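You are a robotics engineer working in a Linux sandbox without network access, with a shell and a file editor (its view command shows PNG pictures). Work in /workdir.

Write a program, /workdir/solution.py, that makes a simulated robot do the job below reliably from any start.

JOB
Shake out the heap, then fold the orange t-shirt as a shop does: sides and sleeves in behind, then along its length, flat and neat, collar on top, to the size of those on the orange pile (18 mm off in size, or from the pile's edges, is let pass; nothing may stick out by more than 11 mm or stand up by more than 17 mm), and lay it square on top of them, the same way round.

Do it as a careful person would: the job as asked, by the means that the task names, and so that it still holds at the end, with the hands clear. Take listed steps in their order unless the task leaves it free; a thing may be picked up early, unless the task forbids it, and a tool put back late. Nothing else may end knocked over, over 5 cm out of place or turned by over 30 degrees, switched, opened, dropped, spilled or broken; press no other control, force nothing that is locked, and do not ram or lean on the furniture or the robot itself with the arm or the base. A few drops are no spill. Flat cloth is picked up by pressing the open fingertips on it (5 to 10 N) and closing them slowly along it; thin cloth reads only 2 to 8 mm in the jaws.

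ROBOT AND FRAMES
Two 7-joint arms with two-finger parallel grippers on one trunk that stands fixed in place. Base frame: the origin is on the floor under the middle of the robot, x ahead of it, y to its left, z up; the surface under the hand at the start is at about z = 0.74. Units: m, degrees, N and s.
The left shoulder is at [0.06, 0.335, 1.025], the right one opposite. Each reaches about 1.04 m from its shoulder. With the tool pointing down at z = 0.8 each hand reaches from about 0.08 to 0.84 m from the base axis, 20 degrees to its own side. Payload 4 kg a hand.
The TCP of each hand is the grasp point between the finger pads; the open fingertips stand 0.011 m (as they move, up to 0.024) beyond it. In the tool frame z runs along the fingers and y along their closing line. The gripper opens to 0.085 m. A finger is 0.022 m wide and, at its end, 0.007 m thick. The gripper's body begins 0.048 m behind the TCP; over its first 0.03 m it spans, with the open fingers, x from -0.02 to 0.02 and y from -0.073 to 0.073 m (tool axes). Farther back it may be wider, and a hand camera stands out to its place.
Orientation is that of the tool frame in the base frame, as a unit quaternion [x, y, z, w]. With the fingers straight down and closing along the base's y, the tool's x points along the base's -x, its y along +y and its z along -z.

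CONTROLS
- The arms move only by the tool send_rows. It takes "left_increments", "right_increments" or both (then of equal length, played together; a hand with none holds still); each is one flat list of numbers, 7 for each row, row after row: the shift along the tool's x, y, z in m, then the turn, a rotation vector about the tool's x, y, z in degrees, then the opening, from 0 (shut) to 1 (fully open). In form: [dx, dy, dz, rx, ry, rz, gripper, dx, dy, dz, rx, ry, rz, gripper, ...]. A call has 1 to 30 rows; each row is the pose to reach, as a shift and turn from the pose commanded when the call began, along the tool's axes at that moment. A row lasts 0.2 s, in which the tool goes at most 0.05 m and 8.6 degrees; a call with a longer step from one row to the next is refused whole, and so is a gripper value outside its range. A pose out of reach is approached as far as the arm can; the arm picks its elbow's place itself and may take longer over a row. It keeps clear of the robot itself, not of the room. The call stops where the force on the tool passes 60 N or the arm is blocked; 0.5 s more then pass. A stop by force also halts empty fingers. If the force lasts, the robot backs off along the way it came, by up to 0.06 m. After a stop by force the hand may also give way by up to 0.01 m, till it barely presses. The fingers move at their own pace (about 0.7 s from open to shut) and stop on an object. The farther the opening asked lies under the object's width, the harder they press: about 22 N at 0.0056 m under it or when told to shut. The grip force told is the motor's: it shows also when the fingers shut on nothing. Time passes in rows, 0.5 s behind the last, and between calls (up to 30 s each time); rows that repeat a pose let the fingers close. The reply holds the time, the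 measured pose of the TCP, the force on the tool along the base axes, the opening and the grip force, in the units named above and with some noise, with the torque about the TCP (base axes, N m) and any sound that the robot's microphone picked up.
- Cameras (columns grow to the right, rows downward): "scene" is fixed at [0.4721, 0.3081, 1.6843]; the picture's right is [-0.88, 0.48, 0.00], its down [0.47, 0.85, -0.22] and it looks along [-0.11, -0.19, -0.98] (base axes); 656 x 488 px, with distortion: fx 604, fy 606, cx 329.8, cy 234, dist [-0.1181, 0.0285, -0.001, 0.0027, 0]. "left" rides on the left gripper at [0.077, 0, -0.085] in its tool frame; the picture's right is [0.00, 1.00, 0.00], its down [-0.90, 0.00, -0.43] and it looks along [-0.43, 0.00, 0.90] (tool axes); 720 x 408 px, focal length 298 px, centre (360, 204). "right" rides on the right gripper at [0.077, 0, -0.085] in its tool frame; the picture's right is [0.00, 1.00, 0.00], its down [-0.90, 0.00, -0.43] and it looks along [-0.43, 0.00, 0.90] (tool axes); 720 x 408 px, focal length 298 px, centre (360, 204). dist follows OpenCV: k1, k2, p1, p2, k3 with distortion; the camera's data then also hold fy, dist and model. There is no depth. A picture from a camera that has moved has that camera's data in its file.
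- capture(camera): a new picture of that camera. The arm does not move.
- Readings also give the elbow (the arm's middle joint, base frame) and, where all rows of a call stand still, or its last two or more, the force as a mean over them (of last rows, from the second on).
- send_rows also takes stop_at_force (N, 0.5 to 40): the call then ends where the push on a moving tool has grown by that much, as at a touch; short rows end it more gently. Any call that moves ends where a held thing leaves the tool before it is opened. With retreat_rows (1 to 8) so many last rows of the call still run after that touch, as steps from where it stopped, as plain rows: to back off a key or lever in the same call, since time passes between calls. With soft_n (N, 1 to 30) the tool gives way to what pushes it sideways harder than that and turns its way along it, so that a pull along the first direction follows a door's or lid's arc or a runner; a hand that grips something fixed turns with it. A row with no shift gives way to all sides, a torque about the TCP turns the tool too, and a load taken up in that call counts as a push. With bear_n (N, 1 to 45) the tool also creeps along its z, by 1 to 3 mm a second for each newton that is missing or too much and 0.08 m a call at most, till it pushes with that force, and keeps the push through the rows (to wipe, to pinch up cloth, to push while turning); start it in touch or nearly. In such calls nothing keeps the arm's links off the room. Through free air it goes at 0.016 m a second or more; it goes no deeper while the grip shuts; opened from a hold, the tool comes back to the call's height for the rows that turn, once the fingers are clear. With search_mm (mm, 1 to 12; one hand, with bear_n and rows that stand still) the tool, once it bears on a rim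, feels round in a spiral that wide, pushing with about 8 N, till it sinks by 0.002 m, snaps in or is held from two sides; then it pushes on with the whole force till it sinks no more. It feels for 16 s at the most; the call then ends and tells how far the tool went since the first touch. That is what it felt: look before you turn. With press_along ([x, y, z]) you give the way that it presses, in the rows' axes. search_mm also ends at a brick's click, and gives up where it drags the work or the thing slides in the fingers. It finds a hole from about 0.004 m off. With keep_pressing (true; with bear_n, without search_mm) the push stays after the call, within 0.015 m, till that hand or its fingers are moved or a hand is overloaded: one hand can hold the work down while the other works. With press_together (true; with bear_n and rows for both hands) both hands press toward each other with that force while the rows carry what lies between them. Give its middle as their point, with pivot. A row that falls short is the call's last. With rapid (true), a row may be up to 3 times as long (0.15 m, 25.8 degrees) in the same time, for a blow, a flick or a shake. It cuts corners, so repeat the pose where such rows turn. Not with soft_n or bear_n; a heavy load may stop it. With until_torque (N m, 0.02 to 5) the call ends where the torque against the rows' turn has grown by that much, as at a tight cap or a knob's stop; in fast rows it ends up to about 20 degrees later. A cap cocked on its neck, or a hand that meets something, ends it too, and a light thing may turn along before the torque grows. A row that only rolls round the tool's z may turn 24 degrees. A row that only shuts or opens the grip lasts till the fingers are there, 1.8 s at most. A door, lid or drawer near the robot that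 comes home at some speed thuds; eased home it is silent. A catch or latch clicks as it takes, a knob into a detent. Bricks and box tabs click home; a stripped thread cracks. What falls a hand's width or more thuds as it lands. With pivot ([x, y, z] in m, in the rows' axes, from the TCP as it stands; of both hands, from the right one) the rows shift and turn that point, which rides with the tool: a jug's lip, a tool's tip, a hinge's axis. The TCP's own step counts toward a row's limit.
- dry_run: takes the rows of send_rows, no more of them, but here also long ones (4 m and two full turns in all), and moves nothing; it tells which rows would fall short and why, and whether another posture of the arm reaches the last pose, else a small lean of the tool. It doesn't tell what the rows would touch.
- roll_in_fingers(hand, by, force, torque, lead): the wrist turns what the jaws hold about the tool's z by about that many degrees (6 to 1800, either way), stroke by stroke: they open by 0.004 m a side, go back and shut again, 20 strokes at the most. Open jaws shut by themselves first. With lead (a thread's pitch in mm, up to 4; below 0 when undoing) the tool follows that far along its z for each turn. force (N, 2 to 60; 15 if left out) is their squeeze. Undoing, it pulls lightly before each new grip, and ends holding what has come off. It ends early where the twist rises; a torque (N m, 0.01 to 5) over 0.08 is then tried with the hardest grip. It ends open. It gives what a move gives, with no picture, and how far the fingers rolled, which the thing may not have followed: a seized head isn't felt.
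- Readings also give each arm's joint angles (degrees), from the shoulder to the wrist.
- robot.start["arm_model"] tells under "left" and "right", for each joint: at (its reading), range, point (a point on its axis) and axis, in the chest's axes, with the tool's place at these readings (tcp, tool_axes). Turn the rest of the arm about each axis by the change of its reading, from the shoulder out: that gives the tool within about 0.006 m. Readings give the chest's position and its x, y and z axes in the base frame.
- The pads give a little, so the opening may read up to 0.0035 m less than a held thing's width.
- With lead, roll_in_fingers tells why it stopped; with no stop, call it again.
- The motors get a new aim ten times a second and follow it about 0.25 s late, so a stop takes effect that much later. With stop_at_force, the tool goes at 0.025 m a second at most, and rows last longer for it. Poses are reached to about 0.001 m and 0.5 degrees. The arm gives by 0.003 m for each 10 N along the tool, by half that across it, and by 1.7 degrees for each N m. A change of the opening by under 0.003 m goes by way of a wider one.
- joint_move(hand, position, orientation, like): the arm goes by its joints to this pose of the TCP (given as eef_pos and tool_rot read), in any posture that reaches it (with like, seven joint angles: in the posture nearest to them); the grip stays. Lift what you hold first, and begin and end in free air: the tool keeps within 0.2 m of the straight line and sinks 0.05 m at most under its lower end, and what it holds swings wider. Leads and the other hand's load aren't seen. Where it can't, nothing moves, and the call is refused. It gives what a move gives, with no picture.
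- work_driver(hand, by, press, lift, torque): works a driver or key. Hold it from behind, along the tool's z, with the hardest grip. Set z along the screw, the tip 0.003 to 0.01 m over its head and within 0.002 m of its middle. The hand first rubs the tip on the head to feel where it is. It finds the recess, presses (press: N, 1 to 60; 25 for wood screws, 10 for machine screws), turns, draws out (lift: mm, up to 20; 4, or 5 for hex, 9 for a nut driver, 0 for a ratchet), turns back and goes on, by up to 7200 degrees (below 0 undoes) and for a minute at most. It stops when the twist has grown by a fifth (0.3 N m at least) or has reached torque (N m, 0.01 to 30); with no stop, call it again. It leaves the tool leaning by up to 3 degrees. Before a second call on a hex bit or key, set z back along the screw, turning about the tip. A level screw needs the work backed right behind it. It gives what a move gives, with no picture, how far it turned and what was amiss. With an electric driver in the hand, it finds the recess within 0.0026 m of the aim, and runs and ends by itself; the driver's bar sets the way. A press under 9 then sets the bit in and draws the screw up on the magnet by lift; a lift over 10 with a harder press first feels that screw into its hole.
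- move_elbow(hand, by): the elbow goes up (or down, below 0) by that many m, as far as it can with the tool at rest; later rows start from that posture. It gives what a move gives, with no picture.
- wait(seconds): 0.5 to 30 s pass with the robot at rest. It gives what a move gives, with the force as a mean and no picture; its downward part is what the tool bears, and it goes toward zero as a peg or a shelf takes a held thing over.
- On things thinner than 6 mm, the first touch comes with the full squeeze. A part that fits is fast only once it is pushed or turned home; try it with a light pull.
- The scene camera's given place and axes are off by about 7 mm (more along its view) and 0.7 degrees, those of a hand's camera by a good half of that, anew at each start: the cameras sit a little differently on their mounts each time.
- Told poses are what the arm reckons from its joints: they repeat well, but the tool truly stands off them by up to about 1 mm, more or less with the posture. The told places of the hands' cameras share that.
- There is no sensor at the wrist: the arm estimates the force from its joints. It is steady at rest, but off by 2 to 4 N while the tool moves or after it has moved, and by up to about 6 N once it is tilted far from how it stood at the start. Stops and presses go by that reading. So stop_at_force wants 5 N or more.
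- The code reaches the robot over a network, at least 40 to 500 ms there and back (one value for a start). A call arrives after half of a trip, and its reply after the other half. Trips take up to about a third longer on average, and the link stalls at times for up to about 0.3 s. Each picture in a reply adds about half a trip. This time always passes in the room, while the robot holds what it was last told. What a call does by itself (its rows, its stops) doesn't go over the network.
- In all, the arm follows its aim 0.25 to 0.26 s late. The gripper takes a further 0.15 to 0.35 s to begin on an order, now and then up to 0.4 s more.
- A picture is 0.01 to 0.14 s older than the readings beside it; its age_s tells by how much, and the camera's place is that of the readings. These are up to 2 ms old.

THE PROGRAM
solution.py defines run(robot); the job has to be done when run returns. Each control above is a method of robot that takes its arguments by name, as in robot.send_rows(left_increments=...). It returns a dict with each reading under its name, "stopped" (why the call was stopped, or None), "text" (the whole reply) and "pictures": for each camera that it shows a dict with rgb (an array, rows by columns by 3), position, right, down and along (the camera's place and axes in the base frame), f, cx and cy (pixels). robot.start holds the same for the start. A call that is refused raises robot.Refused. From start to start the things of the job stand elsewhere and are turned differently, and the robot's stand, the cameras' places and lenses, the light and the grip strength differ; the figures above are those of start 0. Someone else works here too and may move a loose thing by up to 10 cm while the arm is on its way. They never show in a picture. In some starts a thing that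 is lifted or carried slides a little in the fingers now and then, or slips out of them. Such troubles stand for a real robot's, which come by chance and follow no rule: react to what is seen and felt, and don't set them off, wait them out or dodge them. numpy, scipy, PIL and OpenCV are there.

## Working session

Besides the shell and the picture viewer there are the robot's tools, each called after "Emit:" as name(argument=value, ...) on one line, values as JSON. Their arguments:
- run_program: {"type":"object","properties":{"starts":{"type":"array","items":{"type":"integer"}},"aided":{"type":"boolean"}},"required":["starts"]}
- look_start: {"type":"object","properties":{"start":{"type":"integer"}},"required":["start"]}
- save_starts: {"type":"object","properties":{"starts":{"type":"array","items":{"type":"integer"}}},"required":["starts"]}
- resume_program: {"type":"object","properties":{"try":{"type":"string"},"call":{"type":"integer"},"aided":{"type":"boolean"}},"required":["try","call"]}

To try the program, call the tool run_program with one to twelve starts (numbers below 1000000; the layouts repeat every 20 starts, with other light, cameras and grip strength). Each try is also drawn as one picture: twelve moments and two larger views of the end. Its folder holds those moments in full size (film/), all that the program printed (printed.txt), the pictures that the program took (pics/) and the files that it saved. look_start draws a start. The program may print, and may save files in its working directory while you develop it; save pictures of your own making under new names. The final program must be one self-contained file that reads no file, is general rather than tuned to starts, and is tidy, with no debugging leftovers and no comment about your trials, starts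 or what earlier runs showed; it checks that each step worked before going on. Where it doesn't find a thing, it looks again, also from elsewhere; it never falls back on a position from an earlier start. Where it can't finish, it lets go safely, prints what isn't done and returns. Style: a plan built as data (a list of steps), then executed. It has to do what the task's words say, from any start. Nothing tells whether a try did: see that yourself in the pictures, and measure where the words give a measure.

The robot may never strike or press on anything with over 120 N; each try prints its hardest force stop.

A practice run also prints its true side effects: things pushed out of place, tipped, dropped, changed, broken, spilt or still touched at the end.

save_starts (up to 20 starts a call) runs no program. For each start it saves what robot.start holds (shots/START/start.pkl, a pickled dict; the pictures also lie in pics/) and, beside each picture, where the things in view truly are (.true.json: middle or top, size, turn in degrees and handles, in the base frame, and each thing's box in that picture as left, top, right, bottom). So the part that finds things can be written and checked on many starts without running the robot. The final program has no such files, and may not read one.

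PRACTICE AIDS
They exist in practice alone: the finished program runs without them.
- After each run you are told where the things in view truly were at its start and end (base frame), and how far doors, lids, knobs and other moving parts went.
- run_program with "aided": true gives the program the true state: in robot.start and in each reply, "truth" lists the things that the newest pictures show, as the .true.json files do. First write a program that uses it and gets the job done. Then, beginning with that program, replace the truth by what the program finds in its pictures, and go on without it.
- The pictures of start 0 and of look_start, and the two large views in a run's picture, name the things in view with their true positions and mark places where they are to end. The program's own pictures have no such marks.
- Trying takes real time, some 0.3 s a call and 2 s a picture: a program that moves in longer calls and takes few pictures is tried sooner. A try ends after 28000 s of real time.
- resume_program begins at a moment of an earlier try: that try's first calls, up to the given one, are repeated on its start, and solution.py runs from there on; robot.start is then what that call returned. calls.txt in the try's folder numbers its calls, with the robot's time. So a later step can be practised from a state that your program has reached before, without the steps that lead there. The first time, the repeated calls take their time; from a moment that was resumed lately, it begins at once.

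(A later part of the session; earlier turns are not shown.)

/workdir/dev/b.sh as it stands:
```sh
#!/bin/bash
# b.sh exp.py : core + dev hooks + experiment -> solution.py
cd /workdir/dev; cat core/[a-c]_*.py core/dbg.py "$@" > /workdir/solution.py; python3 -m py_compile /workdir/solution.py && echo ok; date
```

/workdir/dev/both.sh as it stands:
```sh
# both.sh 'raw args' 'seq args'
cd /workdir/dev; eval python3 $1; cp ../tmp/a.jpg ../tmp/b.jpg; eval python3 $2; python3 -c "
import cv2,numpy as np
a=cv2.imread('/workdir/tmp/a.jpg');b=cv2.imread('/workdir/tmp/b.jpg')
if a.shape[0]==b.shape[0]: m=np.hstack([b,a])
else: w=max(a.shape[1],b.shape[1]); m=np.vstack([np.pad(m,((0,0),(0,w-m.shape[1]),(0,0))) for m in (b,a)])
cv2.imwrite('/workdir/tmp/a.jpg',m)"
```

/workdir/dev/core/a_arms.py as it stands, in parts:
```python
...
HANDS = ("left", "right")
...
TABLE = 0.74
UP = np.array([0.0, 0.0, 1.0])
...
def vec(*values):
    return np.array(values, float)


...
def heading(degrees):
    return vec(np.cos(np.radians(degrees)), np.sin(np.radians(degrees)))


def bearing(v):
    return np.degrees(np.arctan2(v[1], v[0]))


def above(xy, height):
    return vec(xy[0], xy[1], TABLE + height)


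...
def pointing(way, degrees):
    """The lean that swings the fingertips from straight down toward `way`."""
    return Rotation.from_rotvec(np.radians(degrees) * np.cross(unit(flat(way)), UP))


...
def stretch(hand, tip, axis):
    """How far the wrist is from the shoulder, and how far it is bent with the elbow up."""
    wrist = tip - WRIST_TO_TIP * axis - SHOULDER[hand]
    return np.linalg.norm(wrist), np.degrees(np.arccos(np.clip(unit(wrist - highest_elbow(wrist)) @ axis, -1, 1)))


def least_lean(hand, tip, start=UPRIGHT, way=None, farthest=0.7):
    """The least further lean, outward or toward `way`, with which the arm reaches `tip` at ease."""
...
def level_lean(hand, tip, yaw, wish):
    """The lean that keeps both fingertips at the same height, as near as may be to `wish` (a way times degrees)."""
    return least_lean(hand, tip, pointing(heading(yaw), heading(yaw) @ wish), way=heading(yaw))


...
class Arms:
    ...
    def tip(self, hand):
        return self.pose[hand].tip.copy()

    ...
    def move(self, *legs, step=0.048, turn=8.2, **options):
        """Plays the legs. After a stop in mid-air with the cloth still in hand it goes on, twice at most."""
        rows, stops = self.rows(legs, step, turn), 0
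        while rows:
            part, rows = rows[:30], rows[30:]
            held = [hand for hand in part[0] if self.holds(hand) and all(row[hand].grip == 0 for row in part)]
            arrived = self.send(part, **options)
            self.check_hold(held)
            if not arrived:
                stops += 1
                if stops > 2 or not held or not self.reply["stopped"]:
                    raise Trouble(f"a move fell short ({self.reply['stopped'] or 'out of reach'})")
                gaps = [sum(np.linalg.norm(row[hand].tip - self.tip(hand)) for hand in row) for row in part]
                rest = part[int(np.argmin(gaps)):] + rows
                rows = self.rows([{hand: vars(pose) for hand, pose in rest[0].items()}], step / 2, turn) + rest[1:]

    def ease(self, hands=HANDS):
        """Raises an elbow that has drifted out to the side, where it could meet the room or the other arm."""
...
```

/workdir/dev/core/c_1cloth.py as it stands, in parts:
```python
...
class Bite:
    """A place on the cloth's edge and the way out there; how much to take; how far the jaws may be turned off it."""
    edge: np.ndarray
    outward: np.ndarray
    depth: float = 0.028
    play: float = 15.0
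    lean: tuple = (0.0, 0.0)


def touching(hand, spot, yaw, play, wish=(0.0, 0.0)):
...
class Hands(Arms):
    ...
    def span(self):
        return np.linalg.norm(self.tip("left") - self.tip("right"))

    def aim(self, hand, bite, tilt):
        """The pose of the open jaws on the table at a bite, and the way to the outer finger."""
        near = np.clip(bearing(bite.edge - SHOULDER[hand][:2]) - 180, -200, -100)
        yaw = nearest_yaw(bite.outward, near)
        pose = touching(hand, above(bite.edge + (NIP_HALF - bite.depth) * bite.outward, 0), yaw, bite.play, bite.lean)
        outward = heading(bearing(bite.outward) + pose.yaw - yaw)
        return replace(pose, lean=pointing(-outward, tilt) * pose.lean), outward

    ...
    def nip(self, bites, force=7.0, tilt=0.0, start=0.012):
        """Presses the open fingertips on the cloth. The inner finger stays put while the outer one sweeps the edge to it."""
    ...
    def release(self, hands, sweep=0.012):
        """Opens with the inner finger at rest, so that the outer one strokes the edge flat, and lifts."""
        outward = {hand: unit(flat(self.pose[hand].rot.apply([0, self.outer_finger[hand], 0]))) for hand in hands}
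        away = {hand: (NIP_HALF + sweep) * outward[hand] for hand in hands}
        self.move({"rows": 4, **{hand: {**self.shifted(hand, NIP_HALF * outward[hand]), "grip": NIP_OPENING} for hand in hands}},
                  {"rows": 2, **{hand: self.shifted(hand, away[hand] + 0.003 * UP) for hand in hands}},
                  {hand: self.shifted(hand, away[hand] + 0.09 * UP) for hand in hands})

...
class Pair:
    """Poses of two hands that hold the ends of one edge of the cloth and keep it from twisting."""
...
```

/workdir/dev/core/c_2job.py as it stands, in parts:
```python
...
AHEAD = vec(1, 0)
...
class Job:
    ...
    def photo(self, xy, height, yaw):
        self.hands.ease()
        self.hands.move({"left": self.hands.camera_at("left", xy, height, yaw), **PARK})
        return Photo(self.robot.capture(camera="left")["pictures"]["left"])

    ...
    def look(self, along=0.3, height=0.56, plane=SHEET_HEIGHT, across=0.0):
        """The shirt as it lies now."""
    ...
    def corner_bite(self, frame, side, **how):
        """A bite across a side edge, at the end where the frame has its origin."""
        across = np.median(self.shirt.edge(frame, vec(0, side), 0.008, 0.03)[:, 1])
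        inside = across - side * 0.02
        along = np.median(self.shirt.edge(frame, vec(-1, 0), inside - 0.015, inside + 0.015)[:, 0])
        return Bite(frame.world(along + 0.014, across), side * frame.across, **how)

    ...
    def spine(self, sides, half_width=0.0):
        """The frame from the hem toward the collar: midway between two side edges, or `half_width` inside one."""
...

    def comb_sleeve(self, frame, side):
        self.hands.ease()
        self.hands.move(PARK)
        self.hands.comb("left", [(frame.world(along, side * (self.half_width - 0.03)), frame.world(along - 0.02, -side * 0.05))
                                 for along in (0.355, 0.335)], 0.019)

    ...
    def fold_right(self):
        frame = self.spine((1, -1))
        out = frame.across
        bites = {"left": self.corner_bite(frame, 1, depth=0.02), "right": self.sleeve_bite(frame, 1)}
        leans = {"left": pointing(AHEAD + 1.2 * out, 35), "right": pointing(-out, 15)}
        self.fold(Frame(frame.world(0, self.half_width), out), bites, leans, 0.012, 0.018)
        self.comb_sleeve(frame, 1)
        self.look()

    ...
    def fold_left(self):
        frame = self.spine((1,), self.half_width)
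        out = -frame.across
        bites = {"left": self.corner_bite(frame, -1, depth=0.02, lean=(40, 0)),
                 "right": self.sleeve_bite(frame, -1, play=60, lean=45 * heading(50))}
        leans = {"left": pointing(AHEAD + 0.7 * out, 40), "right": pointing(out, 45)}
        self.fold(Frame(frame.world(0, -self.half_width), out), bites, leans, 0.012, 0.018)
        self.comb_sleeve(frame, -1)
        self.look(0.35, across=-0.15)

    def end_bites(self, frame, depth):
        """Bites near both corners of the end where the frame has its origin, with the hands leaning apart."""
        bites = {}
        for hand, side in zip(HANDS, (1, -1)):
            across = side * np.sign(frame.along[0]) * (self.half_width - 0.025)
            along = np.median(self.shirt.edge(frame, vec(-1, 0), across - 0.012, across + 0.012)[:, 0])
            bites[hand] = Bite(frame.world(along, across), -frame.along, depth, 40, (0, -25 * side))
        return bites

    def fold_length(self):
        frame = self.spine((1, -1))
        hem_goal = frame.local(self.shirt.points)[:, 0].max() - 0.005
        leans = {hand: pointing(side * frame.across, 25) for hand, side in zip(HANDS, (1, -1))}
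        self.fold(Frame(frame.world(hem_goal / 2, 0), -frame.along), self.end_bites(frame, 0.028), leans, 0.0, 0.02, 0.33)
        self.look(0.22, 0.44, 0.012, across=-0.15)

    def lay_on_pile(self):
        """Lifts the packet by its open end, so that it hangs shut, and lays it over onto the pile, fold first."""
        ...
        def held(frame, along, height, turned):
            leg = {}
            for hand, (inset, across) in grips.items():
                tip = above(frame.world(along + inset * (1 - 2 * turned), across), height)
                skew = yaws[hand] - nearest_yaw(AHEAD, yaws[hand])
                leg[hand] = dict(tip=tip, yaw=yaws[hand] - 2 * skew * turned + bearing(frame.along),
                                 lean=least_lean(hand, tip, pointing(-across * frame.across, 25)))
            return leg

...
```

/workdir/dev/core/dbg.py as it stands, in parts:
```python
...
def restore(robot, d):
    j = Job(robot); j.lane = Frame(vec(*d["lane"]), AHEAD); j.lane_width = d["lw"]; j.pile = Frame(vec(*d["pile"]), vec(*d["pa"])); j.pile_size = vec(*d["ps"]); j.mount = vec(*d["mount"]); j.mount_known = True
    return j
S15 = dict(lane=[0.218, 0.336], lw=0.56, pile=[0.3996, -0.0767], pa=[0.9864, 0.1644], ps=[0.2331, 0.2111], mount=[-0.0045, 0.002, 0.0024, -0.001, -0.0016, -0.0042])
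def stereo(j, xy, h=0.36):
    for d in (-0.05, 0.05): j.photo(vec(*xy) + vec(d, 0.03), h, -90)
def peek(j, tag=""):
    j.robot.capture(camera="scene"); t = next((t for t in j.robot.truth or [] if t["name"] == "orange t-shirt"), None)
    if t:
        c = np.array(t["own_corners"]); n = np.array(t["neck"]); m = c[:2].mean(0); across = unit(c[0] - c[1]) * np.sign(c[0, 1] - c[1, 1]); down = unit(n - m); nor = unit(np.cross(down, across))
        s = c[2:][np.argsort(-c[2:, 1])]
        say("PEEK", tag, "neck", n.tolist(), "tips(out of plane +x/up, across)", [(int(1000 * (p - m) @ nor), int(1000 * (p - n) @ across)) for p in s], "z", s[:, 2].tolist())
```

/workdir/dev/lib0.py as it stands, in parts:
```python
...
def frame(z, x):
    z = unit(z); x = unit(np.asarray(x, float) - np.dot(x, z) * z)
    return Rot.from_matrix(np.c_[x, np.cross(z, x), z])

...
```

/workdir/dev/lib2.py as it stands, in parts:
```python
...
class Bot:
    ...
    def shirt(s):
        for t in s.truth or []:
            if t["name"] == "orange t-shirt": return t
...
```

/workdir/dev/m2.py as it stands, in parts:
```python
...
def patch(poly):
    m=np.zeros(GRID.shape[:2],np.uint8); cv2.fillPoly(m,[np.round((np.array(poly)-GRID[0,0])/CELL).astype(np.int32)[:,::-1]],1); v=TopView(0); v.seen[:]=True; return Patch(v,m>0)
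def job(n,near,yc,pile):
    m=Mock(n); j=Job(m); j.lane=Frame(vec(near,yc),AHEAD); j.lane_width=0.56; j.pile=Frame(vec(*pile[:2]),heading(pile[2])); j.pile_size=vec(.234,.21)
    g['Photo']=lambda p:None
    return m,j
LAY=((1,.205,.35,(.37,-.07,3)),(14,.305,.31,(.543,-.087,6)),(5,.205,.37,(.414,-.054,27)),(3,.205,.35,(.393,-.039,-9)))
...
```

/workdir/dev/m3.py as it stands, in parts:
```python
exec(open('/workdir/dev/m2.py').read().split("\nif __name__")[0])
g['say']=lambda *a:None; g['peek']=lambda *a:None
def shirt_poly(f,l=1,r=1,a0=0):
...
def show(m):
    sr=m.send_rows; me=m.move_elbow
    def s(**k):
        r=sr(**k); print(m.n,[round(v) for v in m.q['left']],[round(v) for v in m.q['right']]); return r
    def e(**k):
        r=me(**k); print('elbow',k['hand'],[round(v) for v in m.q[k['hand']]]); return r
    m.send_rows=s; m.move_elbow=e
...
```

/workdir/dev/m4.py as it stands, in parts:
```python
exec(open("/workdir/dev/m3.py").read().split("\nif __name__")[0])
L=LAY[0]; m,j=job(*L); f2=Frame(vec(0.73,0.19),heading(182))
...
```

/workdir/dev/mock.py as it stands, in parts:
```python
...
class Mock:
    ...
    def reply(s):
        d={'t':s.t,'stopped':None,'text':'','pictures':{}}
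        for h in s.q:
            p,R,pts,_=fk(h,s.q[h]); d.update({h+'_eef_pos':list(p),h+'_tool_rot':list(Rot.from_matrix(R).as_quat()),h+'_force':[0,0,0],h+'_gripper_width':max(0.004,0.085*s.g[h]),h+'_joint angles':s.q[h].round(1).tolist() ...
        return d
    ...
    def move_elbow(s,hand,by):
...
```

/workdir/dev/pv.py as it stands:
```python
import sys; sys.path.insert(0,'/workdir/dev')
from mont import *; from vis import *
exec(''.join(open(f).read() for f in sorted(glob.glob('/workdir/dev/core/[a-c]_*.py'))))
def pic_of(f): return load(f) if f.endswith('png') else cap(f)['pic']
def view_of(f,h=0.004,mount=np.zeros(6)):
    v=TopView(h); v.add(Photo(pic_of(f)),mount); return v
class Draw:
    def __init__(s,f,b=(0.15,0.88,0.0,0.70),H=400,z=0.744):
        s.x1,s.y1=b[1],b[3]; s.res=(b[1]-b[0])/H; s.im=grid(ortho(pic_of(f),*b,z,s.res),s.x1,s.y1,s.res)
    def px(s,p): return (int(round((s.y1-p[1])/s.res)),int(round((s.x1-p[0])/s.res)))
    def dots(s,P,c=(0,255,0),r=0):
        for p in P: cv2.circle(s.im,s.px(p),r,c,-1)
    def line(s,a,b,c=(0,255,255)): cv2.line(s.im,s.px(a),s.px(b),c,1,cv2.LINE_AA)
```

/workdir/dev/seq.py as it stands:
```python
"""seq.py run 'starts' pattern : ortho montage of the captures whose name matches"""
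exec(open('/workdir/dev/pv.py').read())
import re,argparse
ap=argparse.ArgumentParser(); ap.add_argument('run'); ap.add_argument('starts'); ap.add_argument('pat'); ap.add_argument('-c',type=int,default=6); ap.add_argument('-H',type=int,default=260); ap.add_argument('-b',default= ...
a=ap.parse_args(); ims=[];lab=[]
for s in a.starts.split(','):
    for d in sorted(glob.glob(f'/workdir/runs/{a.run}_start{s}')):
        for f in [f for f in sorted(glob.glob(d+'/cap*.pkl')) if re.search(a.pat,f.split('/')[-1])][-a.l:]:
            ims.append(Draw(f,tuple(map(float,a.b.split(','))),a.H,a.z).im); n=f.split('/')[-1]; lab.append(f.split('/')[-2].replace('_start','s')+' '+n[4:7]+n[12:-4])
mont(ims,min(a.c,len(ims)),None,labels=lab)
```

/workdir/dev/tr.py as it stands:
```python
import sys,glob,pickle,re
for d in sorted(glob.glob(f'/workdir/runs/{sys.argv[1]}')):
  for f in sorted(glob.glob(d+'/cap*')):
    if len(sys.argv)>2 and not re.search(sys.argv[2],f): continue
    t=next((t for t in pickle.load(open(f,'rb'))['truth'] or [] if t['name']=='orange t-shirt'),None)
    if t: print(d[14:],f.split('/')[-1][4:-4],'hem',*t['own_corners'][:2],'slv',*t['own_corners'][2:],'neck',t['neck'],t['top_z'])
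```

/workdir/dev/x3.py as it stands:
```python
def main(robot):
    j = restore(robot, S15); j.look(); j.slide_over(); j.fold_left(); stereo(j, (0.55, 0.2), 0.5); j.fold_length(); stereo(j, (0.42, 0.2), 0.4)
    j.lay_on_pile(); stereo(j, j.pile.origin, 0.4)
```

```bash
cd /workdir/dev; python3 - <<'E'
p='core/a_arms.py'; s=open(p).read()
s=s.replace("heading(yaw) @ wish), way=heading(yaw))","heading(yaw) @ wish), way=heading(yaw), farthest=0.685)")
open(p,'w').write(s)
p='core/c_1cloth.py'; s=open(p).read()
s=s.replace("    lean: tuple = (0.0, 0.0)\n","    lean: tuple = (0.0, 0.0)\n    yaw: float = None\n")
s=s.replace("near = np.clip(bearing(bite.edge","near = bite.yaw or np.clip(bearing(bite.edge")
open(p,'w').write(s)
p='core/c_2job.py'; s=open(p).read()
s=s.replace("depth, 40, (0, -25 * side))","depth, 40, (0, -25 * side), -90)")
s=s.replace("pointing(-across * frame.across, 25)))","pointing(-np.sign(across) * frame.across - 1.6 * min(turned, 1 - turned) * frame.along, 25 + 15 * min(turned, 1 - turned))))")
open(p,'w').write(s)
E
sh b.sh x3.py; python3 m3.py 2>&1 | cut -c1-220 | head -44
```

```text
ok
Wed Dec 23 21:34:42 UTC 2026
-- (1, 0.205, 0.35, (0.37, -0.07, 3))
call 29 ['come_down:458', 'nip:467', 'lay_on_pile:802'] {'left j2': (6, -0.169)}
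7 125.00000000000001
-- (14, 0.305, 0.31, (0.543, -0.087, 6))
7 124.40000000000002
-- (5, 0.205, 0.37, (0.414, -0.054, 27))
call 1 ['photo:575'] {'left j2': (1, -1.416), 'left j3': (14, -70.24), 'left j6': (15, 114.834)}
call 29 ['come_down:458', 'nip:467', 'lay_on_pile:802'] {'left j2': (6, -1.318)}
7 126.20000000000003
-- (3, 0.205, 0.35, (0.393, -0.039, -9))
call 29 ['come_down:458', 'nip:467', 'lay_on_pile:802'] {'left j2': (7, -0.554)}
call 32 ['lay_on_pile:818'] {'right j2': (10, -1.272)}
7 124.60000000000001
```

Emit:
resume_program(try="033_start15", call=109, aided=true)

```text
start 15: the program ran to its end; ended at 294 s after 32 calls; force stops 3, the hardest at 65 N; side effects: club pile is still touched; club tee is still touched; picture: runs/035_start15/film.png
truly, at the start (base frame, m): orange t-shirt middle [0.436, 0.308, 0.776], its own corners (two of the hem, then the upper outer ends) [[0.509, 0.304, 0.743], [0.424, 0.287, 0.76], [0.42, 0.409, 0.741], [0.49, 0.231, 0.741]], the middle of its top edge [0.343, 0.356, 0.742], 17% lying open; folded orange t-shirt middle [0.394, -0.072, 0.771], turned -79.0 degrees; folded orange t-shirt middle [0.405, -0.059, 0.75], turned -82.0 degrees; pink wiping cloth middle [0.575, 0.759, 0.766], its own corners [[0.61, 0.67, 0.754], [0.599, 0.741, 0.745], [0.541, 0.881, 0.786], [0.613, 0.7, 0.777]], 24% lying open
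truly, at the end (base frame, m): orange t-shirt middle [0.45, 0.119, 0.757], its own corners (two of the hem, then the upper outer ends) [[0.343, 0.124, 0.787], [0.348, 0.033, 0.779], [0.45, 0.182, 0.755], [0.462, 0.088, 0.762]], the middle of its top edge [0.332, 0.122, 0.742], 25% lying open; folded orange t-shirt middle [0.407, -0.06, 0.75], turned -82.0 degrees; folded orange t-shirt middle [0.399, -0.078, 0.769], turned -78.0 degrees; shirt tub middle [0.612, -0.364, 0.775], turned 1.0 degrees
EXC Trouble('a move fell short (stopped in row 2 (right hand): the force on the tool passed its limit at
```

```bash
cd /workdir/dev; cut -c1-200 ../runs/035_start15/log.txt | grep -v '^  ' | grep -v 'stereo\|cap\|look'; sh both.sh "seq.py 035 15 look -c 6 -H 300 -b 0.22,0.86,-0.0,0.56" "hm.py 035 15 -b 0.26,0.82,0.04,0.34 -c 6"
```

```text
#3 r8 t226 slide_over/slide/come_down L[0.657, 0.246, 0.78] w25.5 F2 R[0.324, 0.261, 0.781] w25.5 F2 
#4 r23 t228 slide_over/slide L[0.662, 0.246, 0.77] w25.5 F6 R[0.324, 0.269, 0.769] w25.5 F5 
#5 r37 t231 slide_over/slide L[0.734, 0.113, 0.77] w25.5 F5 R[0.396, 0.116, 0.769] w25.5 F4 
#6 r43 t232 slide_over/slide L[0.734, 0.112, 0.826] w25.5 F2 R[0.397, 0.117, 0.828] w25.5 F2 
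#11 r63 t243 fold/nip/come_down L[0.761, 0.373, 0.772] w38.4 F2 R[0.436, 0.411, 0.77] w38.4 F2 
#12 r80 t246 fold_left/fold/nip L[0.771, 0.353, 0.767] w2.7 F4 R[0.458, 0.408, 0.765] w2.7 F7 
#13 r131 t252 fold_left/fold/turn_over L[0.771, 0.254, 0.772] w2.7 F1 R[0.468, 0.176, 0.771] w2.7 F2 
#14 r152 t255 fold_left/fold/slip_off L[0.772, 0.215, 0.842] w16.7 F4 R[0.468, 0.136, 0.841] w16.7 F2 
#15 r156 t256 fold_left/comb_sleeve/ease R[0.469, 0.136, 0.84] w16.7 F3 E[0.34, -0.22, 1.32] 
#16 r159 t261 fold_left/comb_sleeve R[0.47, -0.278, 1.015] w41.4 F2 
#17 r174 t267 fold_left/comb_sleeve/comb L[0.456, 0.144, 0.831] w37.6 F2 
#18 r188 t270 fold_left/comb_sleeve/comb L[0.476, 0.145, 0.832] w37.6 F3 
#28 r212 t283 fold/nip/come_down L[0.758, 0.286, 0.775] w38.4 F2 R[0.795, 0.11, 0.768] w38.8 F2 
#29 r235 t286 fold_length/fold/nip L[0.743, 0.275, 0.77] w3.0 F9 R[0.785, 0.13, 0.766] w4.2 F7 
#30 r303 t291 fold_length/fold/turn_over L[0.332, 0.148, 0.778] w3.0 F1 R[0.368, 0.01, 0.806] w4.2 F15 STOP stopped in row 24 (right hand): the force on the tool passed its limit at 65 N (the readings
#31 r317 t292 fold_length/fold/turn_over L[0.337, 0.15, 0.789] w2.7 F1 R[0.37, 0.012, 0.805] w4.2 F17 STOP stopped in row 2 (right hand): the force on the tool passed its limit at 60 N (the readings a
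#32 r330 t294 fold_length/fold/turn_over L[0.336, 0.149, 0.79] w2.7 F0 R[0.37, 0.011, 0.804] w4.2 F13 STOP stopped in row 2 (right hand): the force on the tool passed its limit at 60 N (the readings a
Traceback (most recent call last):
<run_path>.Trouble: a move fell short (stopped in row 2 (right hand): the force on the tool passed its limit at 60 N (the readings are from after the stop); the commanded pose is now the measured one)

035_start15 cap_006 h pct 10/50/90/99 [ 4. 11. 25. 42.]
```

View /workdir/tmp/a.jpg

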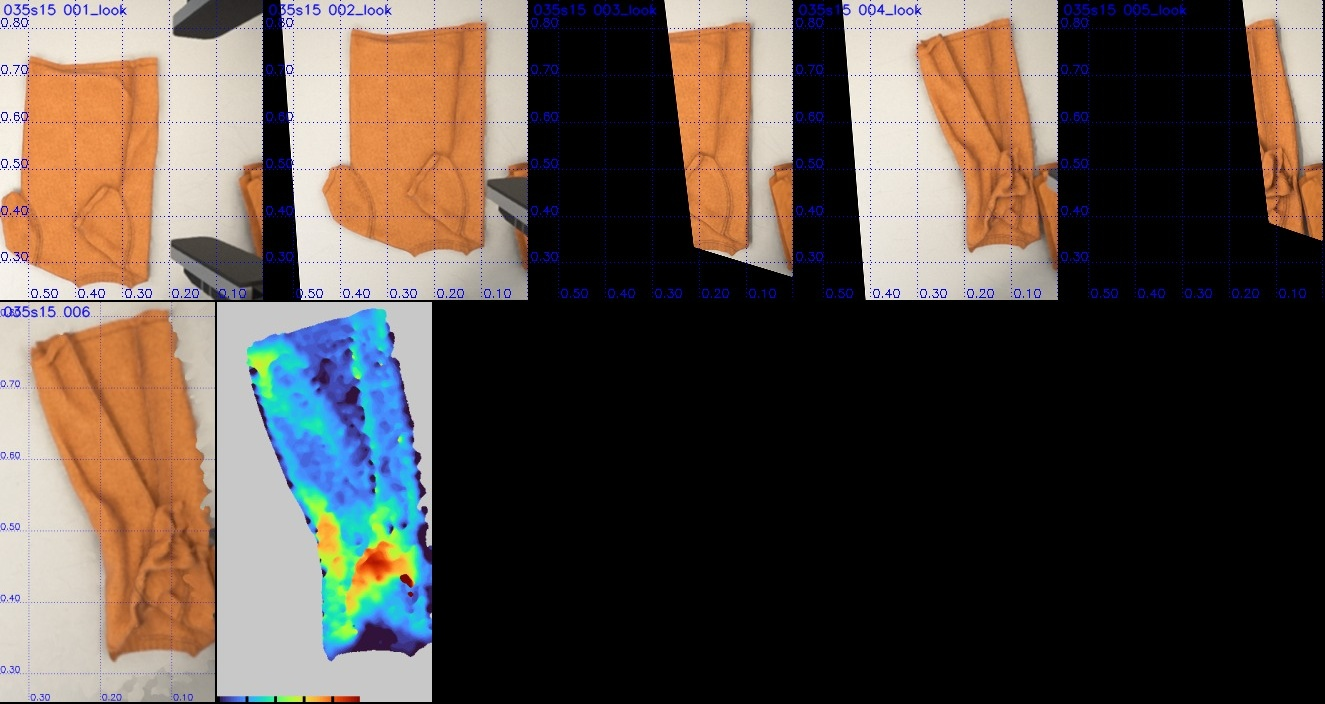

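```bash
cd /workdir/dev; python3 tr.py 035_start15 look | cut -c1-220 | head -4; sed -n '121,126p' ../runs/035_start15/calls.txt
python3 - <<'E'
p='core/a_arms.py'; s=open(p).read()
s=s.replace('''                if stops > 2 or not held or not self.reply["stopped"]:''','''                low = min(self.tip(hand)[2] for hand in part[0]) < TABLE + 0.15
                if stops > 2 or low or not held or not self.reply["stopped"]:''')
open(p,'w').write(s)
E
cat > x3.py <<'E'
def main(robot):
    j = restore(robot, S15); j.hands.ease(); j.look(0.35, across=-0.1); stereo(j, (0.55, 0.2), 0.5); j.fold_length(); stereo(j, (0.42, 0.2), 0.4)
    j.lay_on_pile(); stereo(j, j.pile.origin, 0.4)
E
sh b.sh x3.py
```

```text
035_start15 001_left_look hem [0.731, 0.49, 0.742] [0.717, 0.273, 0.753] slv [0.372, 0.395, 0.754] [0.367, 0.508, 0.741] neck [0.251, 0.334, 0.742] 0.764
035_start15 002_left_look hem [0.789, 0.369, 0.742] [0.793, 0.137, 0.751] slv [0.438, 0.249, 0.754] [0.427, 0.396, 0.741] neck [0.32, 0.183, 0.742] 0.763
035_start15 003_left_look hem [0.789, 0.369, 0.742] [0.793, 0.137, 0.751] slv [0.438, 0.249, 0.754] [0.427, 0.396, 0.741] neck [0.32, 0.183, 0.742] 0.763
035_start15 004_left_look hem [0.777, 0.252, 0.754] [0.795, 0.149, 0.751] slv [0.455, 0.172, 0.759] [0.463, 0.087, 0.763] neck [0.332, 0.127, 0.742] 0.791
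121 245.6 s send_rows
122 251.7 s send_rows
123 254.7 s send_rows
124 256.4 s move_elbow
125 260.8 s send_rows
126 266.6 s send_rows
ok
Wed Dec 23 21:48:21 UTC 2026
```

Emit:
resume_program(try="035_start15", call=123, aided=true)

```text
start 15: the program ran to its end; ended at 320 s after 36 calls; force stops 0; side effects: none; picture: runs/036_start15/film.png
truly, at the start (base frame, m): orange t-shirt middle [0.436, 0.308, 0.776], its own corners (two of the hem, then the upper outer ends) [[0.509, 0.304, 0.743], [0.424, 0.287, 0.76], [0.42, 0.409, 0.741], [0.49, 0.231, 0.741]], the middle of its top edge [0.343, 0.356, 0.742], 17% lying open; folded orange t-shirt middle [0.394, -0.072, 0.771], turned -79.0 degrees; folded orange t-shirt middle [0.405, -0.059, 0.75], turned -82.0 degrees; pink wiping cloth middle [0.575, 0.759, 0.766], its own corners [[0.61, 0.67, 0.754], [0.599, 0.741, 0.745], [0.541, 0.881, 0.786], [0.613, 0.7, 0.777]], 24% lying open
truly, at the end (base frame, m): orange t-shirt middle [0.349, -0.053, 0.8], its own corners (two of the hem, then the upper outer ends) [[0.48, -0.014, 0.819], [0.482, -0.118, 0.811], [0.342, -0.009, 0.809], [0.343, -0.061, 0.804]], the middle of its top edge [0.342, 0.033, 0.803], 29% lying open; folded orange t-shirt middle [0.394, -0.072, 0.771], turned -79.0 degrees; folded orange t-shirt middle [0.405, -0.059, 0.75], turned -82.0 degrees; shirt tub middle [0.612, -0.364, 0.775], turned 1.0 degrees
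```

```bash
cd /workdir/dev; cut -c1-200 ../runs/036_start15/log.txt | grep -v '^  ' | grep -v 'stereo\|cap\|look'; python3 hm.py 036 15 -b 0.22,0.82,-0.22,0.34 -c 4 -H 400
```

```text
#1 r133 t256 ease R[0.469, 0.136, 0.841] w16.7 F3 E[0.34, -0.22, 1.32] 
#10 r156 t269 fold/nip/come_down L[0.776, 0.281, 0.776] w38.0 F2 R[0.79, 0.101, 0.77] w38.4 F2 
#11 r182 t272 fold_length/fold/nip L[0.76, 0.269, 0.771] w4.9 F10 R[0.779, 0.122, 0.766] w4.6 F8 
#12 r224 t278 fold_length/fold/turn_over L[0.338, 0.248, 0.775] w2.7 F1 R[0.327, 0.103, 0.779] w4.6 F3 
#13 r242 t281 fold_length/fold/slip_off L[0.298, 0.246, 0.846] w16.7 F4 R[0.286, 0.101, 0.849] w17.1 F2 
#21 r254 t292 lay_on_pile/find_pile L[0.346, -0.017, 1.079] w85.1 F3 R[0.47, -0.28, 1.011] w38.4 F4 
#23 r265 t297 lay_on_pile/nip/come_down L[0.346, 0.263, 0.775] w38.4 F1 R[0.327, 0.095, 0.777] w38.4 F1 
#24 r291 t300 lay_on_pile/nip L[0.367, 0.258, 0.771] w8.0 F13 R[0.346, 0.101, 0.772] w4.2 F13 
#25 r316 t304 lay_on_pile L[0.485, 0.258, 1.065] w7.2 F2 R[0.487, 0.1, 1.066] w4.2 F3 
PEEK  neck [0.466, 0.289, 0.956] tips(out of plane +x/up, across) [(8, -37), (4, -86)] z [0.939, 0.929]
#27 r340 t307 lay_on_pile L[0.251, -0.017, 0.99] w7.2 F1 R[0.279, -0.172, 0.99] w4.2 F1 E[0.16, -0.36, 1.43] 
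PEEK  neck [0.231, 0.012, 0.88] tips(out of plane +x/up, across) [(6, -39), (3, -87)] z [0.864, 0.85]
#29 r369 t310 lay_on_pile L[0.44, 0.018, 0.815] w7.2 F4 R[0.489, -0.134, 0.815] w3.4 F5 E[0.34, -0.37, 1.33] 
PEEK  neck [0.348, 0.032, 0.8] tips(out of plane +x/up, across) [(-13, -36), (-16, -85)] z [0.808, 0.804]
#31 r406 t314 lay_on_pile/slip_off L[0.48, 0.026, 0.884] w17.1 F3 R[0.529, -0.127, 0.884] w16.7 F1 E[0.32, -0.36, 1.35] 
036_start15 cap_003 h pct 10/50/90/99 [-6.  2. 28. 61.]
036_start15 cap_006 h pct 10/50/90/99 [19. 30. 40. 49.]
036_start15 cap_012 h pct 10/50/90/99 [ 8. 50. 64. 64.]
```

View /workdir/tmp/a.jpg

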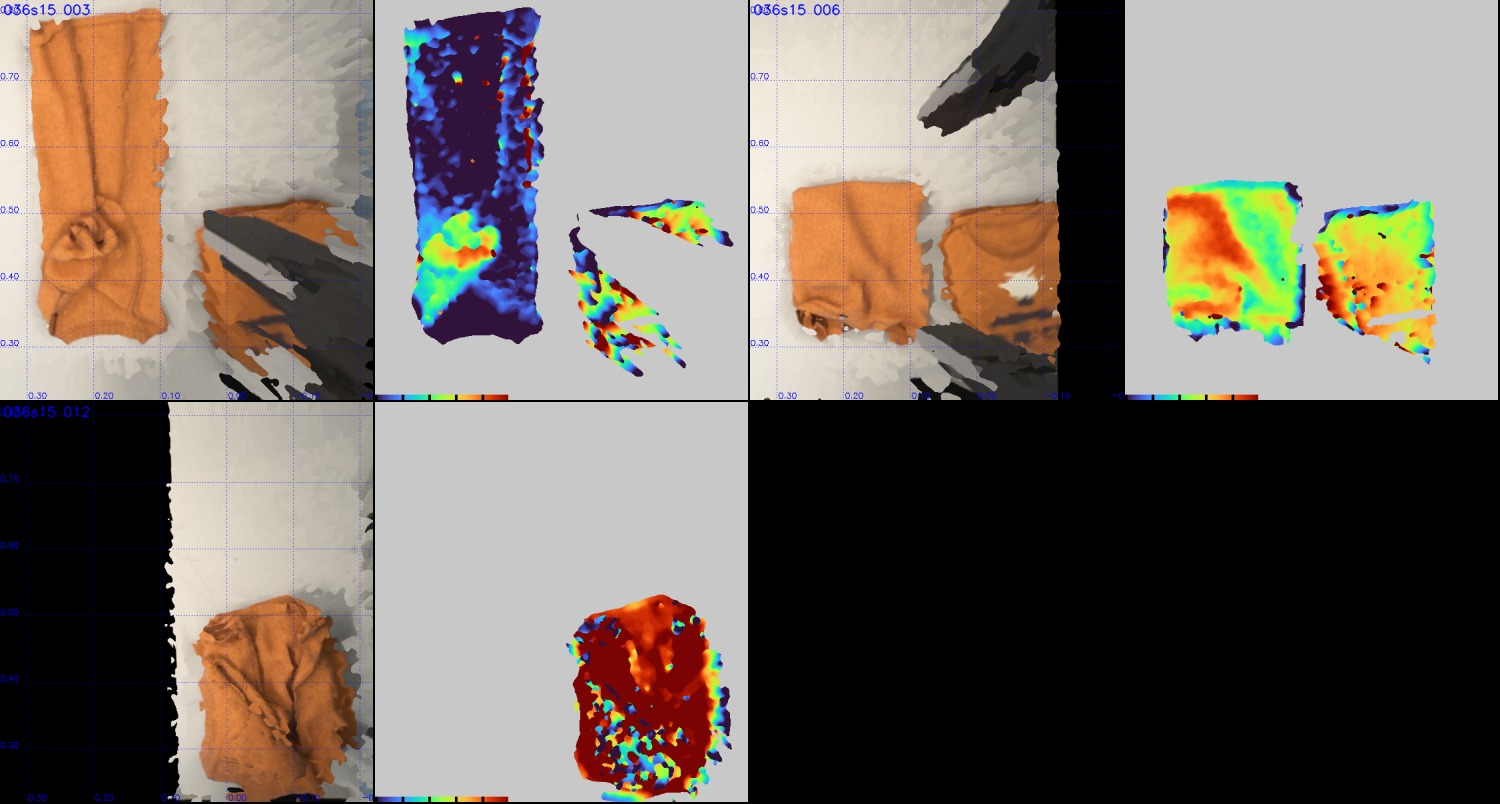

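```bash
cd /workdir/dev
python3 - <<'E'
p='core/c_2job.py'; s=open(p).read()
s=s.replace("def comb_sleeve(self, frame, side):","def comb_sleeve(self, frame, side, height):").replace("for along in (0.355, 0.335)], 0.019)","for along in (0.355, 0.335)], height)")
s=s.replace("self.comb_sleeve(frame, 1)","self.comb_sleeve(frame, 1, 0.019)").replace("self.comb_sleeve(frame, -1)","self.comb_sleeve(frame, -1, 0.028)")
open(p,'w').write(s)
E
cat > x3.py <<'E'
def main(robot):
    j = restore(robot, S15); j.look(0.35, across=-0.1); j.comb_sleeve(j.spine((1, -1)), -1, 0.028); j.look(0.35, across=-0.1); stereo(j, (0.55, 0.2), 0.45); j.fold_length(); stereo(j, (0.42, 0.2), 0.4)
E
sed -i 's/for d in (-0.05, 0.05): j.photo(vec(\*xy) + vec(d, 0.03), h, -90)/for d in (-1, 1): j.photo(vec(*xy) + d * vec(0.035, 0.035) + vec(0, 0.04), h, -90)/' core/dbg.py; sh b.sh x3.py
```

```text
ok
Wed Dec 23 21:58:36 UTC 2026
```

Emit:
resume_program(try="035_start15", call=123, aided=true)

```text
start 15: the program ran to its end; ended at 304 s after 28 calls; force stops 0; side effects: none; picture: runs/037_start15/film.png
truly, at the start (base frame, m): orange t-shirt middle [0.436, 0.308, 0.776], its own corners (two of the hem, then the upper outer ends) [[0.509, 0.304, 0.743], [0.424, 0.287, 0.76], [0.42, 0.409, 0.741], [0.49, 0.231, 0.741]], the middle of its top edge [0.343, 0.356, 0.742], 17% lying open; folded orange t-shirt middle [0.394, -0.072, 0.771], turned -79.0 degrees; folded orange t-shirt middle [0.405, -0.059, 0.75], turned -82.0 degrees; pink wiping cloth middle [0.575, 0.759, 0.766], its own corners [[0.61, 0.67, 0.754], [0.599, 0.741, 0.745], [0.541, 0.881, 0.786], [0.613, 0.7, 0.777]], 24% lying open
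truly, at the end (base frame, m): orange t-shirt middle [0.441, 0.177, 0.755], its own corners (two of the hem, then the upper outer ends) [[0.309, 0.205, 0.762], [0.307, 0.117, 0.749], [0.44, 0.239, 0.751], [0.458, 0.161, 0.758]], the middle of its top edge [0.321, 0.177, 0.742], 24% lying open; shirt tub middle [0.612, -0.364, 0.775], turned 1.0 degrees; folded orange t-shirt middle [0.394, -0.072, 0.771], turned -79.0 degrees; folded orange t-shirt middle [0.405, -0.059, 0.75], turned -82.0 degrees
```

```bash
cd /workdir/dev; cut -c1-200 ../runs/037_start15/log.txt | grep -v '^  ' | grep -v 'stereo\|cap\|look'; python3 hm.py 037 15 -b 0.26,0.82,0.04,0.34 -c 4 -H 480
```

```text
#6 r29 t264 comb_sleeve R[0.47, -0.28, 1.012] w38.4 F1 
#7 r44 t269 comb_sleeve/comb L[0.461, 0.129, 0.839] w38.4 F1 
#8 r56 t273 comb_sleeve/comb L[0.48, 0.132, 0.84] w38.4 F3 
#18 r68 t285 fold/nip/come_down L[0.776, 0.286, 0.779] w38.4 F3 R[0.79, 0.105, 0.772] w38.4 F2 
#19 r85 t288 fold_length/fold/nip L[0.76, 0.275, 0.771] w4.2 F10 R[0.781, 0.124, 0.766] w3.0 F11 
#20 r116 t292 fold_length/fold/turn_over L[0.332, 0.246, 0.779] w3.4 F1 R[0.325, 0.098, 0.775] w3.0 F2 
#21 r137 t296 fold_length/fold/slip_off L[0.293, 0.244, 0.849] w17.5 F1 R[0.286, 0.096, 0.844] w17.1 F1 
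037_start15 cap_005 h pct 10/50/90/99 [-2.  6. 28. 40.]
037_start15 cap_008 h pct 10/50/90/99 [20. 28. 38. 43.]
```

View /workdir/tmp/a.jpg

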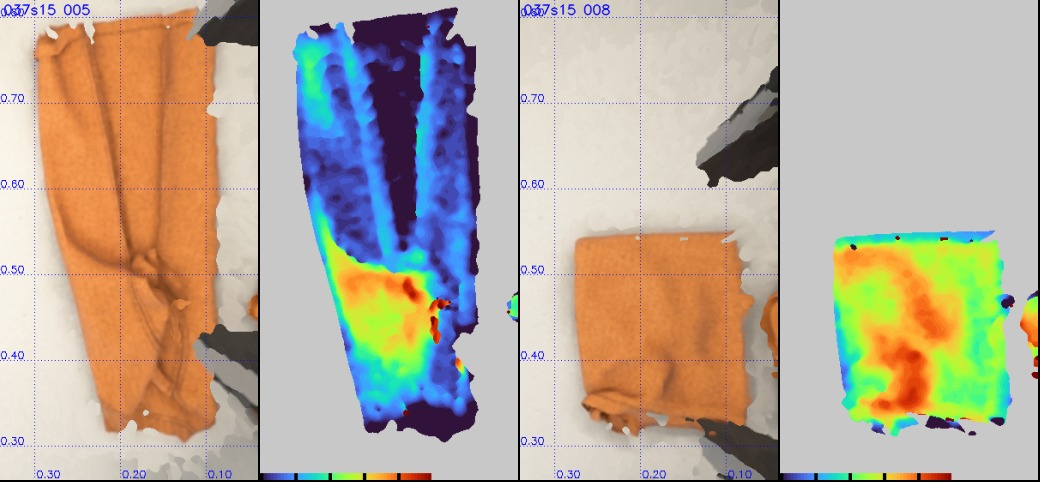

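```bash
cd /workdir/dev
cat > x8.py <<'E'
def edge_lay(j, back=0.07, low=0.22):
    hands, lane = j.hands, j.lane
    hem = j.shirt.hem(AHEAD)
    hands.nip({hand: j.corner_bite(hem[0], side, play=10) for hand, side in zip(HANDS, (-1, 1))}, force=10, tilt=8)
    pair = Pair(hands, hands.span() + 0.005)
    def at(a, h, lean=0, **k):
        leg = pair.at(lane, a, h, **k)
        if lean:
            for hand in HANDS: leg[hand]["lean"] = least_lean(hand, leg[hand]["tip"], pointing(-AHEAD, lean))
        return leg
    hands.move({hand: dict(tip=hands.tip(hand) + vec(-0.08, 0, 0.1)) for hand in HANDS}, at(0.2, 0.33), at(0.1, 0.52, 30), at(-back, 0.52, 45), {"rows": 3}); peek(j, "hang")
    hands.move(at(-back, low, 40)); peek(j, "low")
    hands.move(at(0.05, low - 0.04, 30), at(0.16, 0.1, 15)); peek(j, "edge")
    hands.move(at(0.27, 0.07)); peek(j, "edge2")
    end = max(0.52, 0.73 - lane.origin[0])
    hands.move(at(end - 0.1, 0.04, level=True), at(end, 0.006, level=True))
    hands.release(HANDS); j.look()
def main(robot):
    j = restore(robot, S15); j.look(); edge_lay(j)
E
cat > m5.py <<'E'
exec(open("/workdir/dev/m3.py").read().split("\nif __name__")[0])
for L in LAY[:3]:
    print('--',L); m,j=job(*L); W=j.lane.world
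    if len(sys.argv)>1: show(m)
    def look(): j.photo(W(.3,.06),.56,-90); j.shirt=patch([W(.44,.17),W(.45,-.17),W(.1,-.17),W(.1,.17)]); return j.shirt
    j.look=look; look(); edge_lay(j)
E
sh b.sh x8.py; python3 m5.py | cut -c1-200
```

```text
ok
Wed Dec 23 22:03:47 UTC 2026
-- (1, 0.205, 0.35, (0.37, -0.07, 3))Traceback (most recent call last):
  File "/workdir/dev/m5.py", line 6, in <module>
    j.look=look; look(); edge_lay(j)
                         ~~~~~~~~^^^
  File "sol", line 886, in edge_lay
  File "sol", line 884, in at
  File "sol", line 109, in least_lean
Trouble: the left hand cannot reach [0.13 0.5  1.26]
```

```bash
cd /workdir/dev; cat > /tmp/f.py <<'E'
exec(open("/workdir/dev/m3.py").read().split("\nif __name__")[0])
for hand,y in (("left",0.48),("left",0.52),("left",0.56),("right",0.18)):
  for h in (0.52,0.48,0.44,0.38,0.3,0.22):
    row=[]
    for x in (0.21,0.18,0.15,0.12):
        tip=above((x,y),h); best=None
        for deg in range(0,80,5):
            for b in range(0,360,20):
                ax=pointing(heading(b),deg).apply(-UP); r,bend=stretch(hand,tip,ax)
                if 0.27<r<0.7 and bend<108: best=best or (deg,b)
        row.append(best)
    print(hand,y,h,row)
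E
python3 /tmp/f.py; grep -A3 "back" ../runs/028_start15/log.txt | cut -c1-160 | head -5;  grep -B2 "PEEK back" ../runs/028_start15/log.txt | cut -c1-160 | head -5
```

```text
left 0.48 0.52 [(15, 40), (15, 40), (20, 60), (20, 60)]
left 0.48 0.48 [(5, 20), (10, 20), (10, 40), (10, 60)]
left 0.48 0.44 [(0, 0), (0, 0), (0, 0), (0, 0)]
left 0.48 0.38 [(0, 0), (0, 0), (0, 0), (0, 0)]
left 0.48 0.3 [(0, 0), (0, 0), (0, 0), (0, 0)]
left 0.48 0.22 [(0, 0), (0, 0), (0, 0), (0, 0)]
left 0.52 0.52 [(15, 20), (15, 40), (15, 60), (15, 60)]
left 0.52 0.48 [(5, 0), (5, 20), (5, 40), (10, 40)]
left 0.52 0.44 [(0, 0), (0, 0), (0, 0), (0, 0)]
left 0.52 0.38 [(0, 0), (0, 0), (0, 0), (0, 0)]
left 0.52 0.3 [(0, 0), (0, 0), (0, 0), (0, 0)]
left 0.52 0.22 [(0, 0), (0, 0), (0, 0), (0, 0)]
left 0.56 0.52 [(10, 60), (15, 40), (15, 40), (15, 60)]
left 0.56 0.48 [(5, 0), (5, 20), (5, 20), (5, 40)]
left 0.56 0.44 [(0, 0), (0, 0), (0, 0), (0, 0)]
left 0.56 0.38 [(0, 0), (0, 0), (0, 0), (0, 0)]
left 0.56 0.3 [(0, 0), (0, 0), (0, 0), (0, 0)]
left 0.56 0.22 [(0, 0), (0, 0), (0, 0), (0, 0)]
right 0.18 0.52 [(20, 60), (20, 60), (20, 60), (20, 60)]
right 0.18 0.48 [(15, 40), (15, 40), (10, 80), (10, 80)]
right 0.18 0.44 [(10, 20), (5, 80), (5, 60), (5, 60)]
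right 0.18 0.38 [(0, 0), (0, 0), (0, 0), (0, 0)]
right 0.18 0.3 [(0, 0), (0, 0), (0, 0), (0, 0)]
right 0.18 0.22 [(0, 0), (0, 0), (0, 0), (0, 0)]
PEEK back neck [0.18, 0.317, 0.809] tips(out of plane +x/up, across) [(1, 181), (18, -151)] z [0.881, 0.885]
#17 r171 t170  L[0.348, 0.477, 1.135] w3.4 F1 R[0.348, 0.192, 1.138] w4.2 F2 
#18 cap 8 scene peek open 0.32 top 1.132
PEEK touch neck [0.193, 0.322, 0.732] tips(out of plane +x/up, across) [(93, 193), (120, -165)] z [0.745, 0.747]
#15 r158 t168  L[0.214, 0.473, 1.274] w3.4 F1 R[0.218, 0.187, 1.277] w4.2 F1 
#16 cap 7 scene peek open 0.14 top 1.273
PEEK back neck [0.18, 0.317, 0.809] tips(out of plane +x/up, across) [(1, 181), (18, -151)] z [0.881, 0.885]
```

```bash
cd /workdir/dev; sed -i 's/at(0.1, 0.52, 30), at(-back, 0.52, 45), {"rows": 3})/at(0.1, 0.52), at(-0.03, 0.52), {"rows": 3}, at(-back, 0.44))/; s/at(-back, low, 40)/at(-back, low, LN)/; s/at(0.05, low - 0.04, 30), at(0.16, 0.1, 15)/at(0.05, low - 0.04, LN), at(0.16, 0.1, 10)/' x8.py; echo "LN = 15" >> x8.py; sh b.sh x8.py; python3 m5.py 1 2>&1 | cut -c1-200
```

```text
ok
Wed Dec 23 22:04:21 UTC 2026
-- (1, 0.205, 0.35, (0.37, -0.07, 3))
1 [13, 19, 12, 57, 10, 104, -89] [36, 18, 39, 95, -12, 71, 56]
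elbow right [18, 16, 15, 94, -4, 70, 48]
2 [-27, 57, -10, 67, 1, 59, 19] [57, 65, 26, 57, -17, 38, -38]
3 [-25, 57, -10, 69, 1, 58, 17] [57, 67, 27, 52, -17, 41, -40]
call 4 ['edge_lay:886'] {'left j2': (21, -18.693)}
4 [-40, -19, 15, 91, 5, 106, 56] [91, 29, 22, 41, -12, 104, -79]
call 5 ['edge_lay:887'] {'left j2': (4, -5.271)}
5 [-39, -5, 7, 127, 12, 70, 41] [82, 37, 17, 68, -24, 82, -66]
6 [-26, 27, -2, 111, 6, 51, 21] [63, 56, 18, 53, -23, 80, -49]
7 [-25, 34, -4, 104, 3, 42, 20] [59, 63, 22, 43, -20, 77, -47]
8 [-15, 67, -3, 44, 2, 67, 14] [64, 80, 46, 45, -5, 33, -61]
9 [-17, 64, -3, 34, 2, 80, 17] [65, 69, 44, 54, -4, 32, -54]
elbow right [51, 64, 5, 53, 51, 40, -82]
call 10 ['photo:576', 'edge_lay:892'] {'right wall': (11, -0.388)}
10 [18, 19, 20, 57, 8, 103, -88] [-21, 21, -38, 93, 13, 71, 30]
-- (14, 0.305, 0.31, (0.543, -0.087, 6))
elbow left [-18, 30, 7, 71, -4, 79, -155]
1 [6, 32, -9, 38, 21, 102, -99] [32, 17, 34, 95, -10, 71, 54]
2 [-24, 71, -30, 39, 21, 74, 5] [57, 72, 43, 56, -37, 30, -26]
3 [-23, 71, -30, 41, 21, 73, 3] [58, 74, 45, 51, -36, 33, -29]
call 4 ['edge_lay:886'] {'left j2': (21, -12.544)}
4 [-62, -13, -18, 87, -4, 105, 44] [89, 29, 43, 44, -22, 106, -61]
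call 5 ['edge_lay:887'] {'left j2': (3, -1.83)}
5 [-56, 5, -32, 118, 9, 72, 21] [81, 40, 37, 69, -34, 89, -48]
6 [-34, 39, -30, 95, 22, 63, -4] [57, 63, 36, 41, -37, 90, -37]
7 [-30, 46, -29, 85, 25, 55, -5] [55, 66, 39, 40, -36, 77, -33]
8 [-18, 72, -27, 39, 27, 56, 1] [57, 84, 53, 44, -28, 20, -34]
9 [-19, 69, -29, 30, 25, 68, 6] [55, 72, 47, 52, -26, 20, -25]
elbow right [41, 67, 5, 51, 55, 25, -75]
call 10 ['photo:576', 'edge_lay:892'] {'right wall': (12, -0.405)}
10 [6, 32, -9, 38, 21, 102, -99] [-26, 22, -47, 93, 17, 72, 27]
-- (5, 0.205, 0.37, (0.414, -0.054, 27))
elbow left [-87, -5, -58, 105, -4, 78, -149]
call 1 ['photo:576'] {'left j2': (1, -1.416), 'left j3': (14, -70.24), 'left j6': (15, 114.834)}
1 [-28, 31, -70, 55, 45, 115, -111] [32, 18, 34, 95, -10, 71, 54]
elbow left [0, 19, -6, 57, 16, 104, -92]
2 [-34, 60, -24, 64, 15, 61, 12] [65, 69, 42, 57, -33, 38, -33]
3 [-33, 60, -24, 66, 15, 60, 10] [65, 71, 43, 52, -33, 41, -36]
call 4 ['edge_lay:886'] {'left j2': (21, -14.129), 'arms': (21, 0.027, 'upper', 'wrist')}
4 [-66, -14, 1, 89, 0, 105, 69] [98, 32, 41, 39, -24, 105, -74]
call 5 ['edge_lay:887'] {'left j2': (4, -2.665), 'arms': (0, 0.032, 'upper', 'wrist')}
5 [-63, -3, -13, 124, 12, 68, 46] [90, 42, 34, 64, -35, 88, -61]
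6 [-42, 29, -20, 109, 17, 54, 13] [68, 60, 34, 47, -37, 86, -45]
7 [-38, 37, -21, 101, 17, 45, 10] [64, 65, 37, 42, -34, 78, -43]
8 [-22, 68, -18, 43, 18, 67, 9] [67, 83, 56, 44, -23, 32, -49]
9 [-23, 65, -19, 33, 17, 80, 14] [68, 72, 54, 54, -22, 31, -41]
elbow right [51, 65, 5, 52, 51, 37, -81]
call 10 ['photo:576', 'edge_lay:892'] {'right wall': (12, -0.39)}
10 [3, 19, -1, 57, 15, 104, -91] [-22, 21, -39, 93, 14, 71, 30]
```

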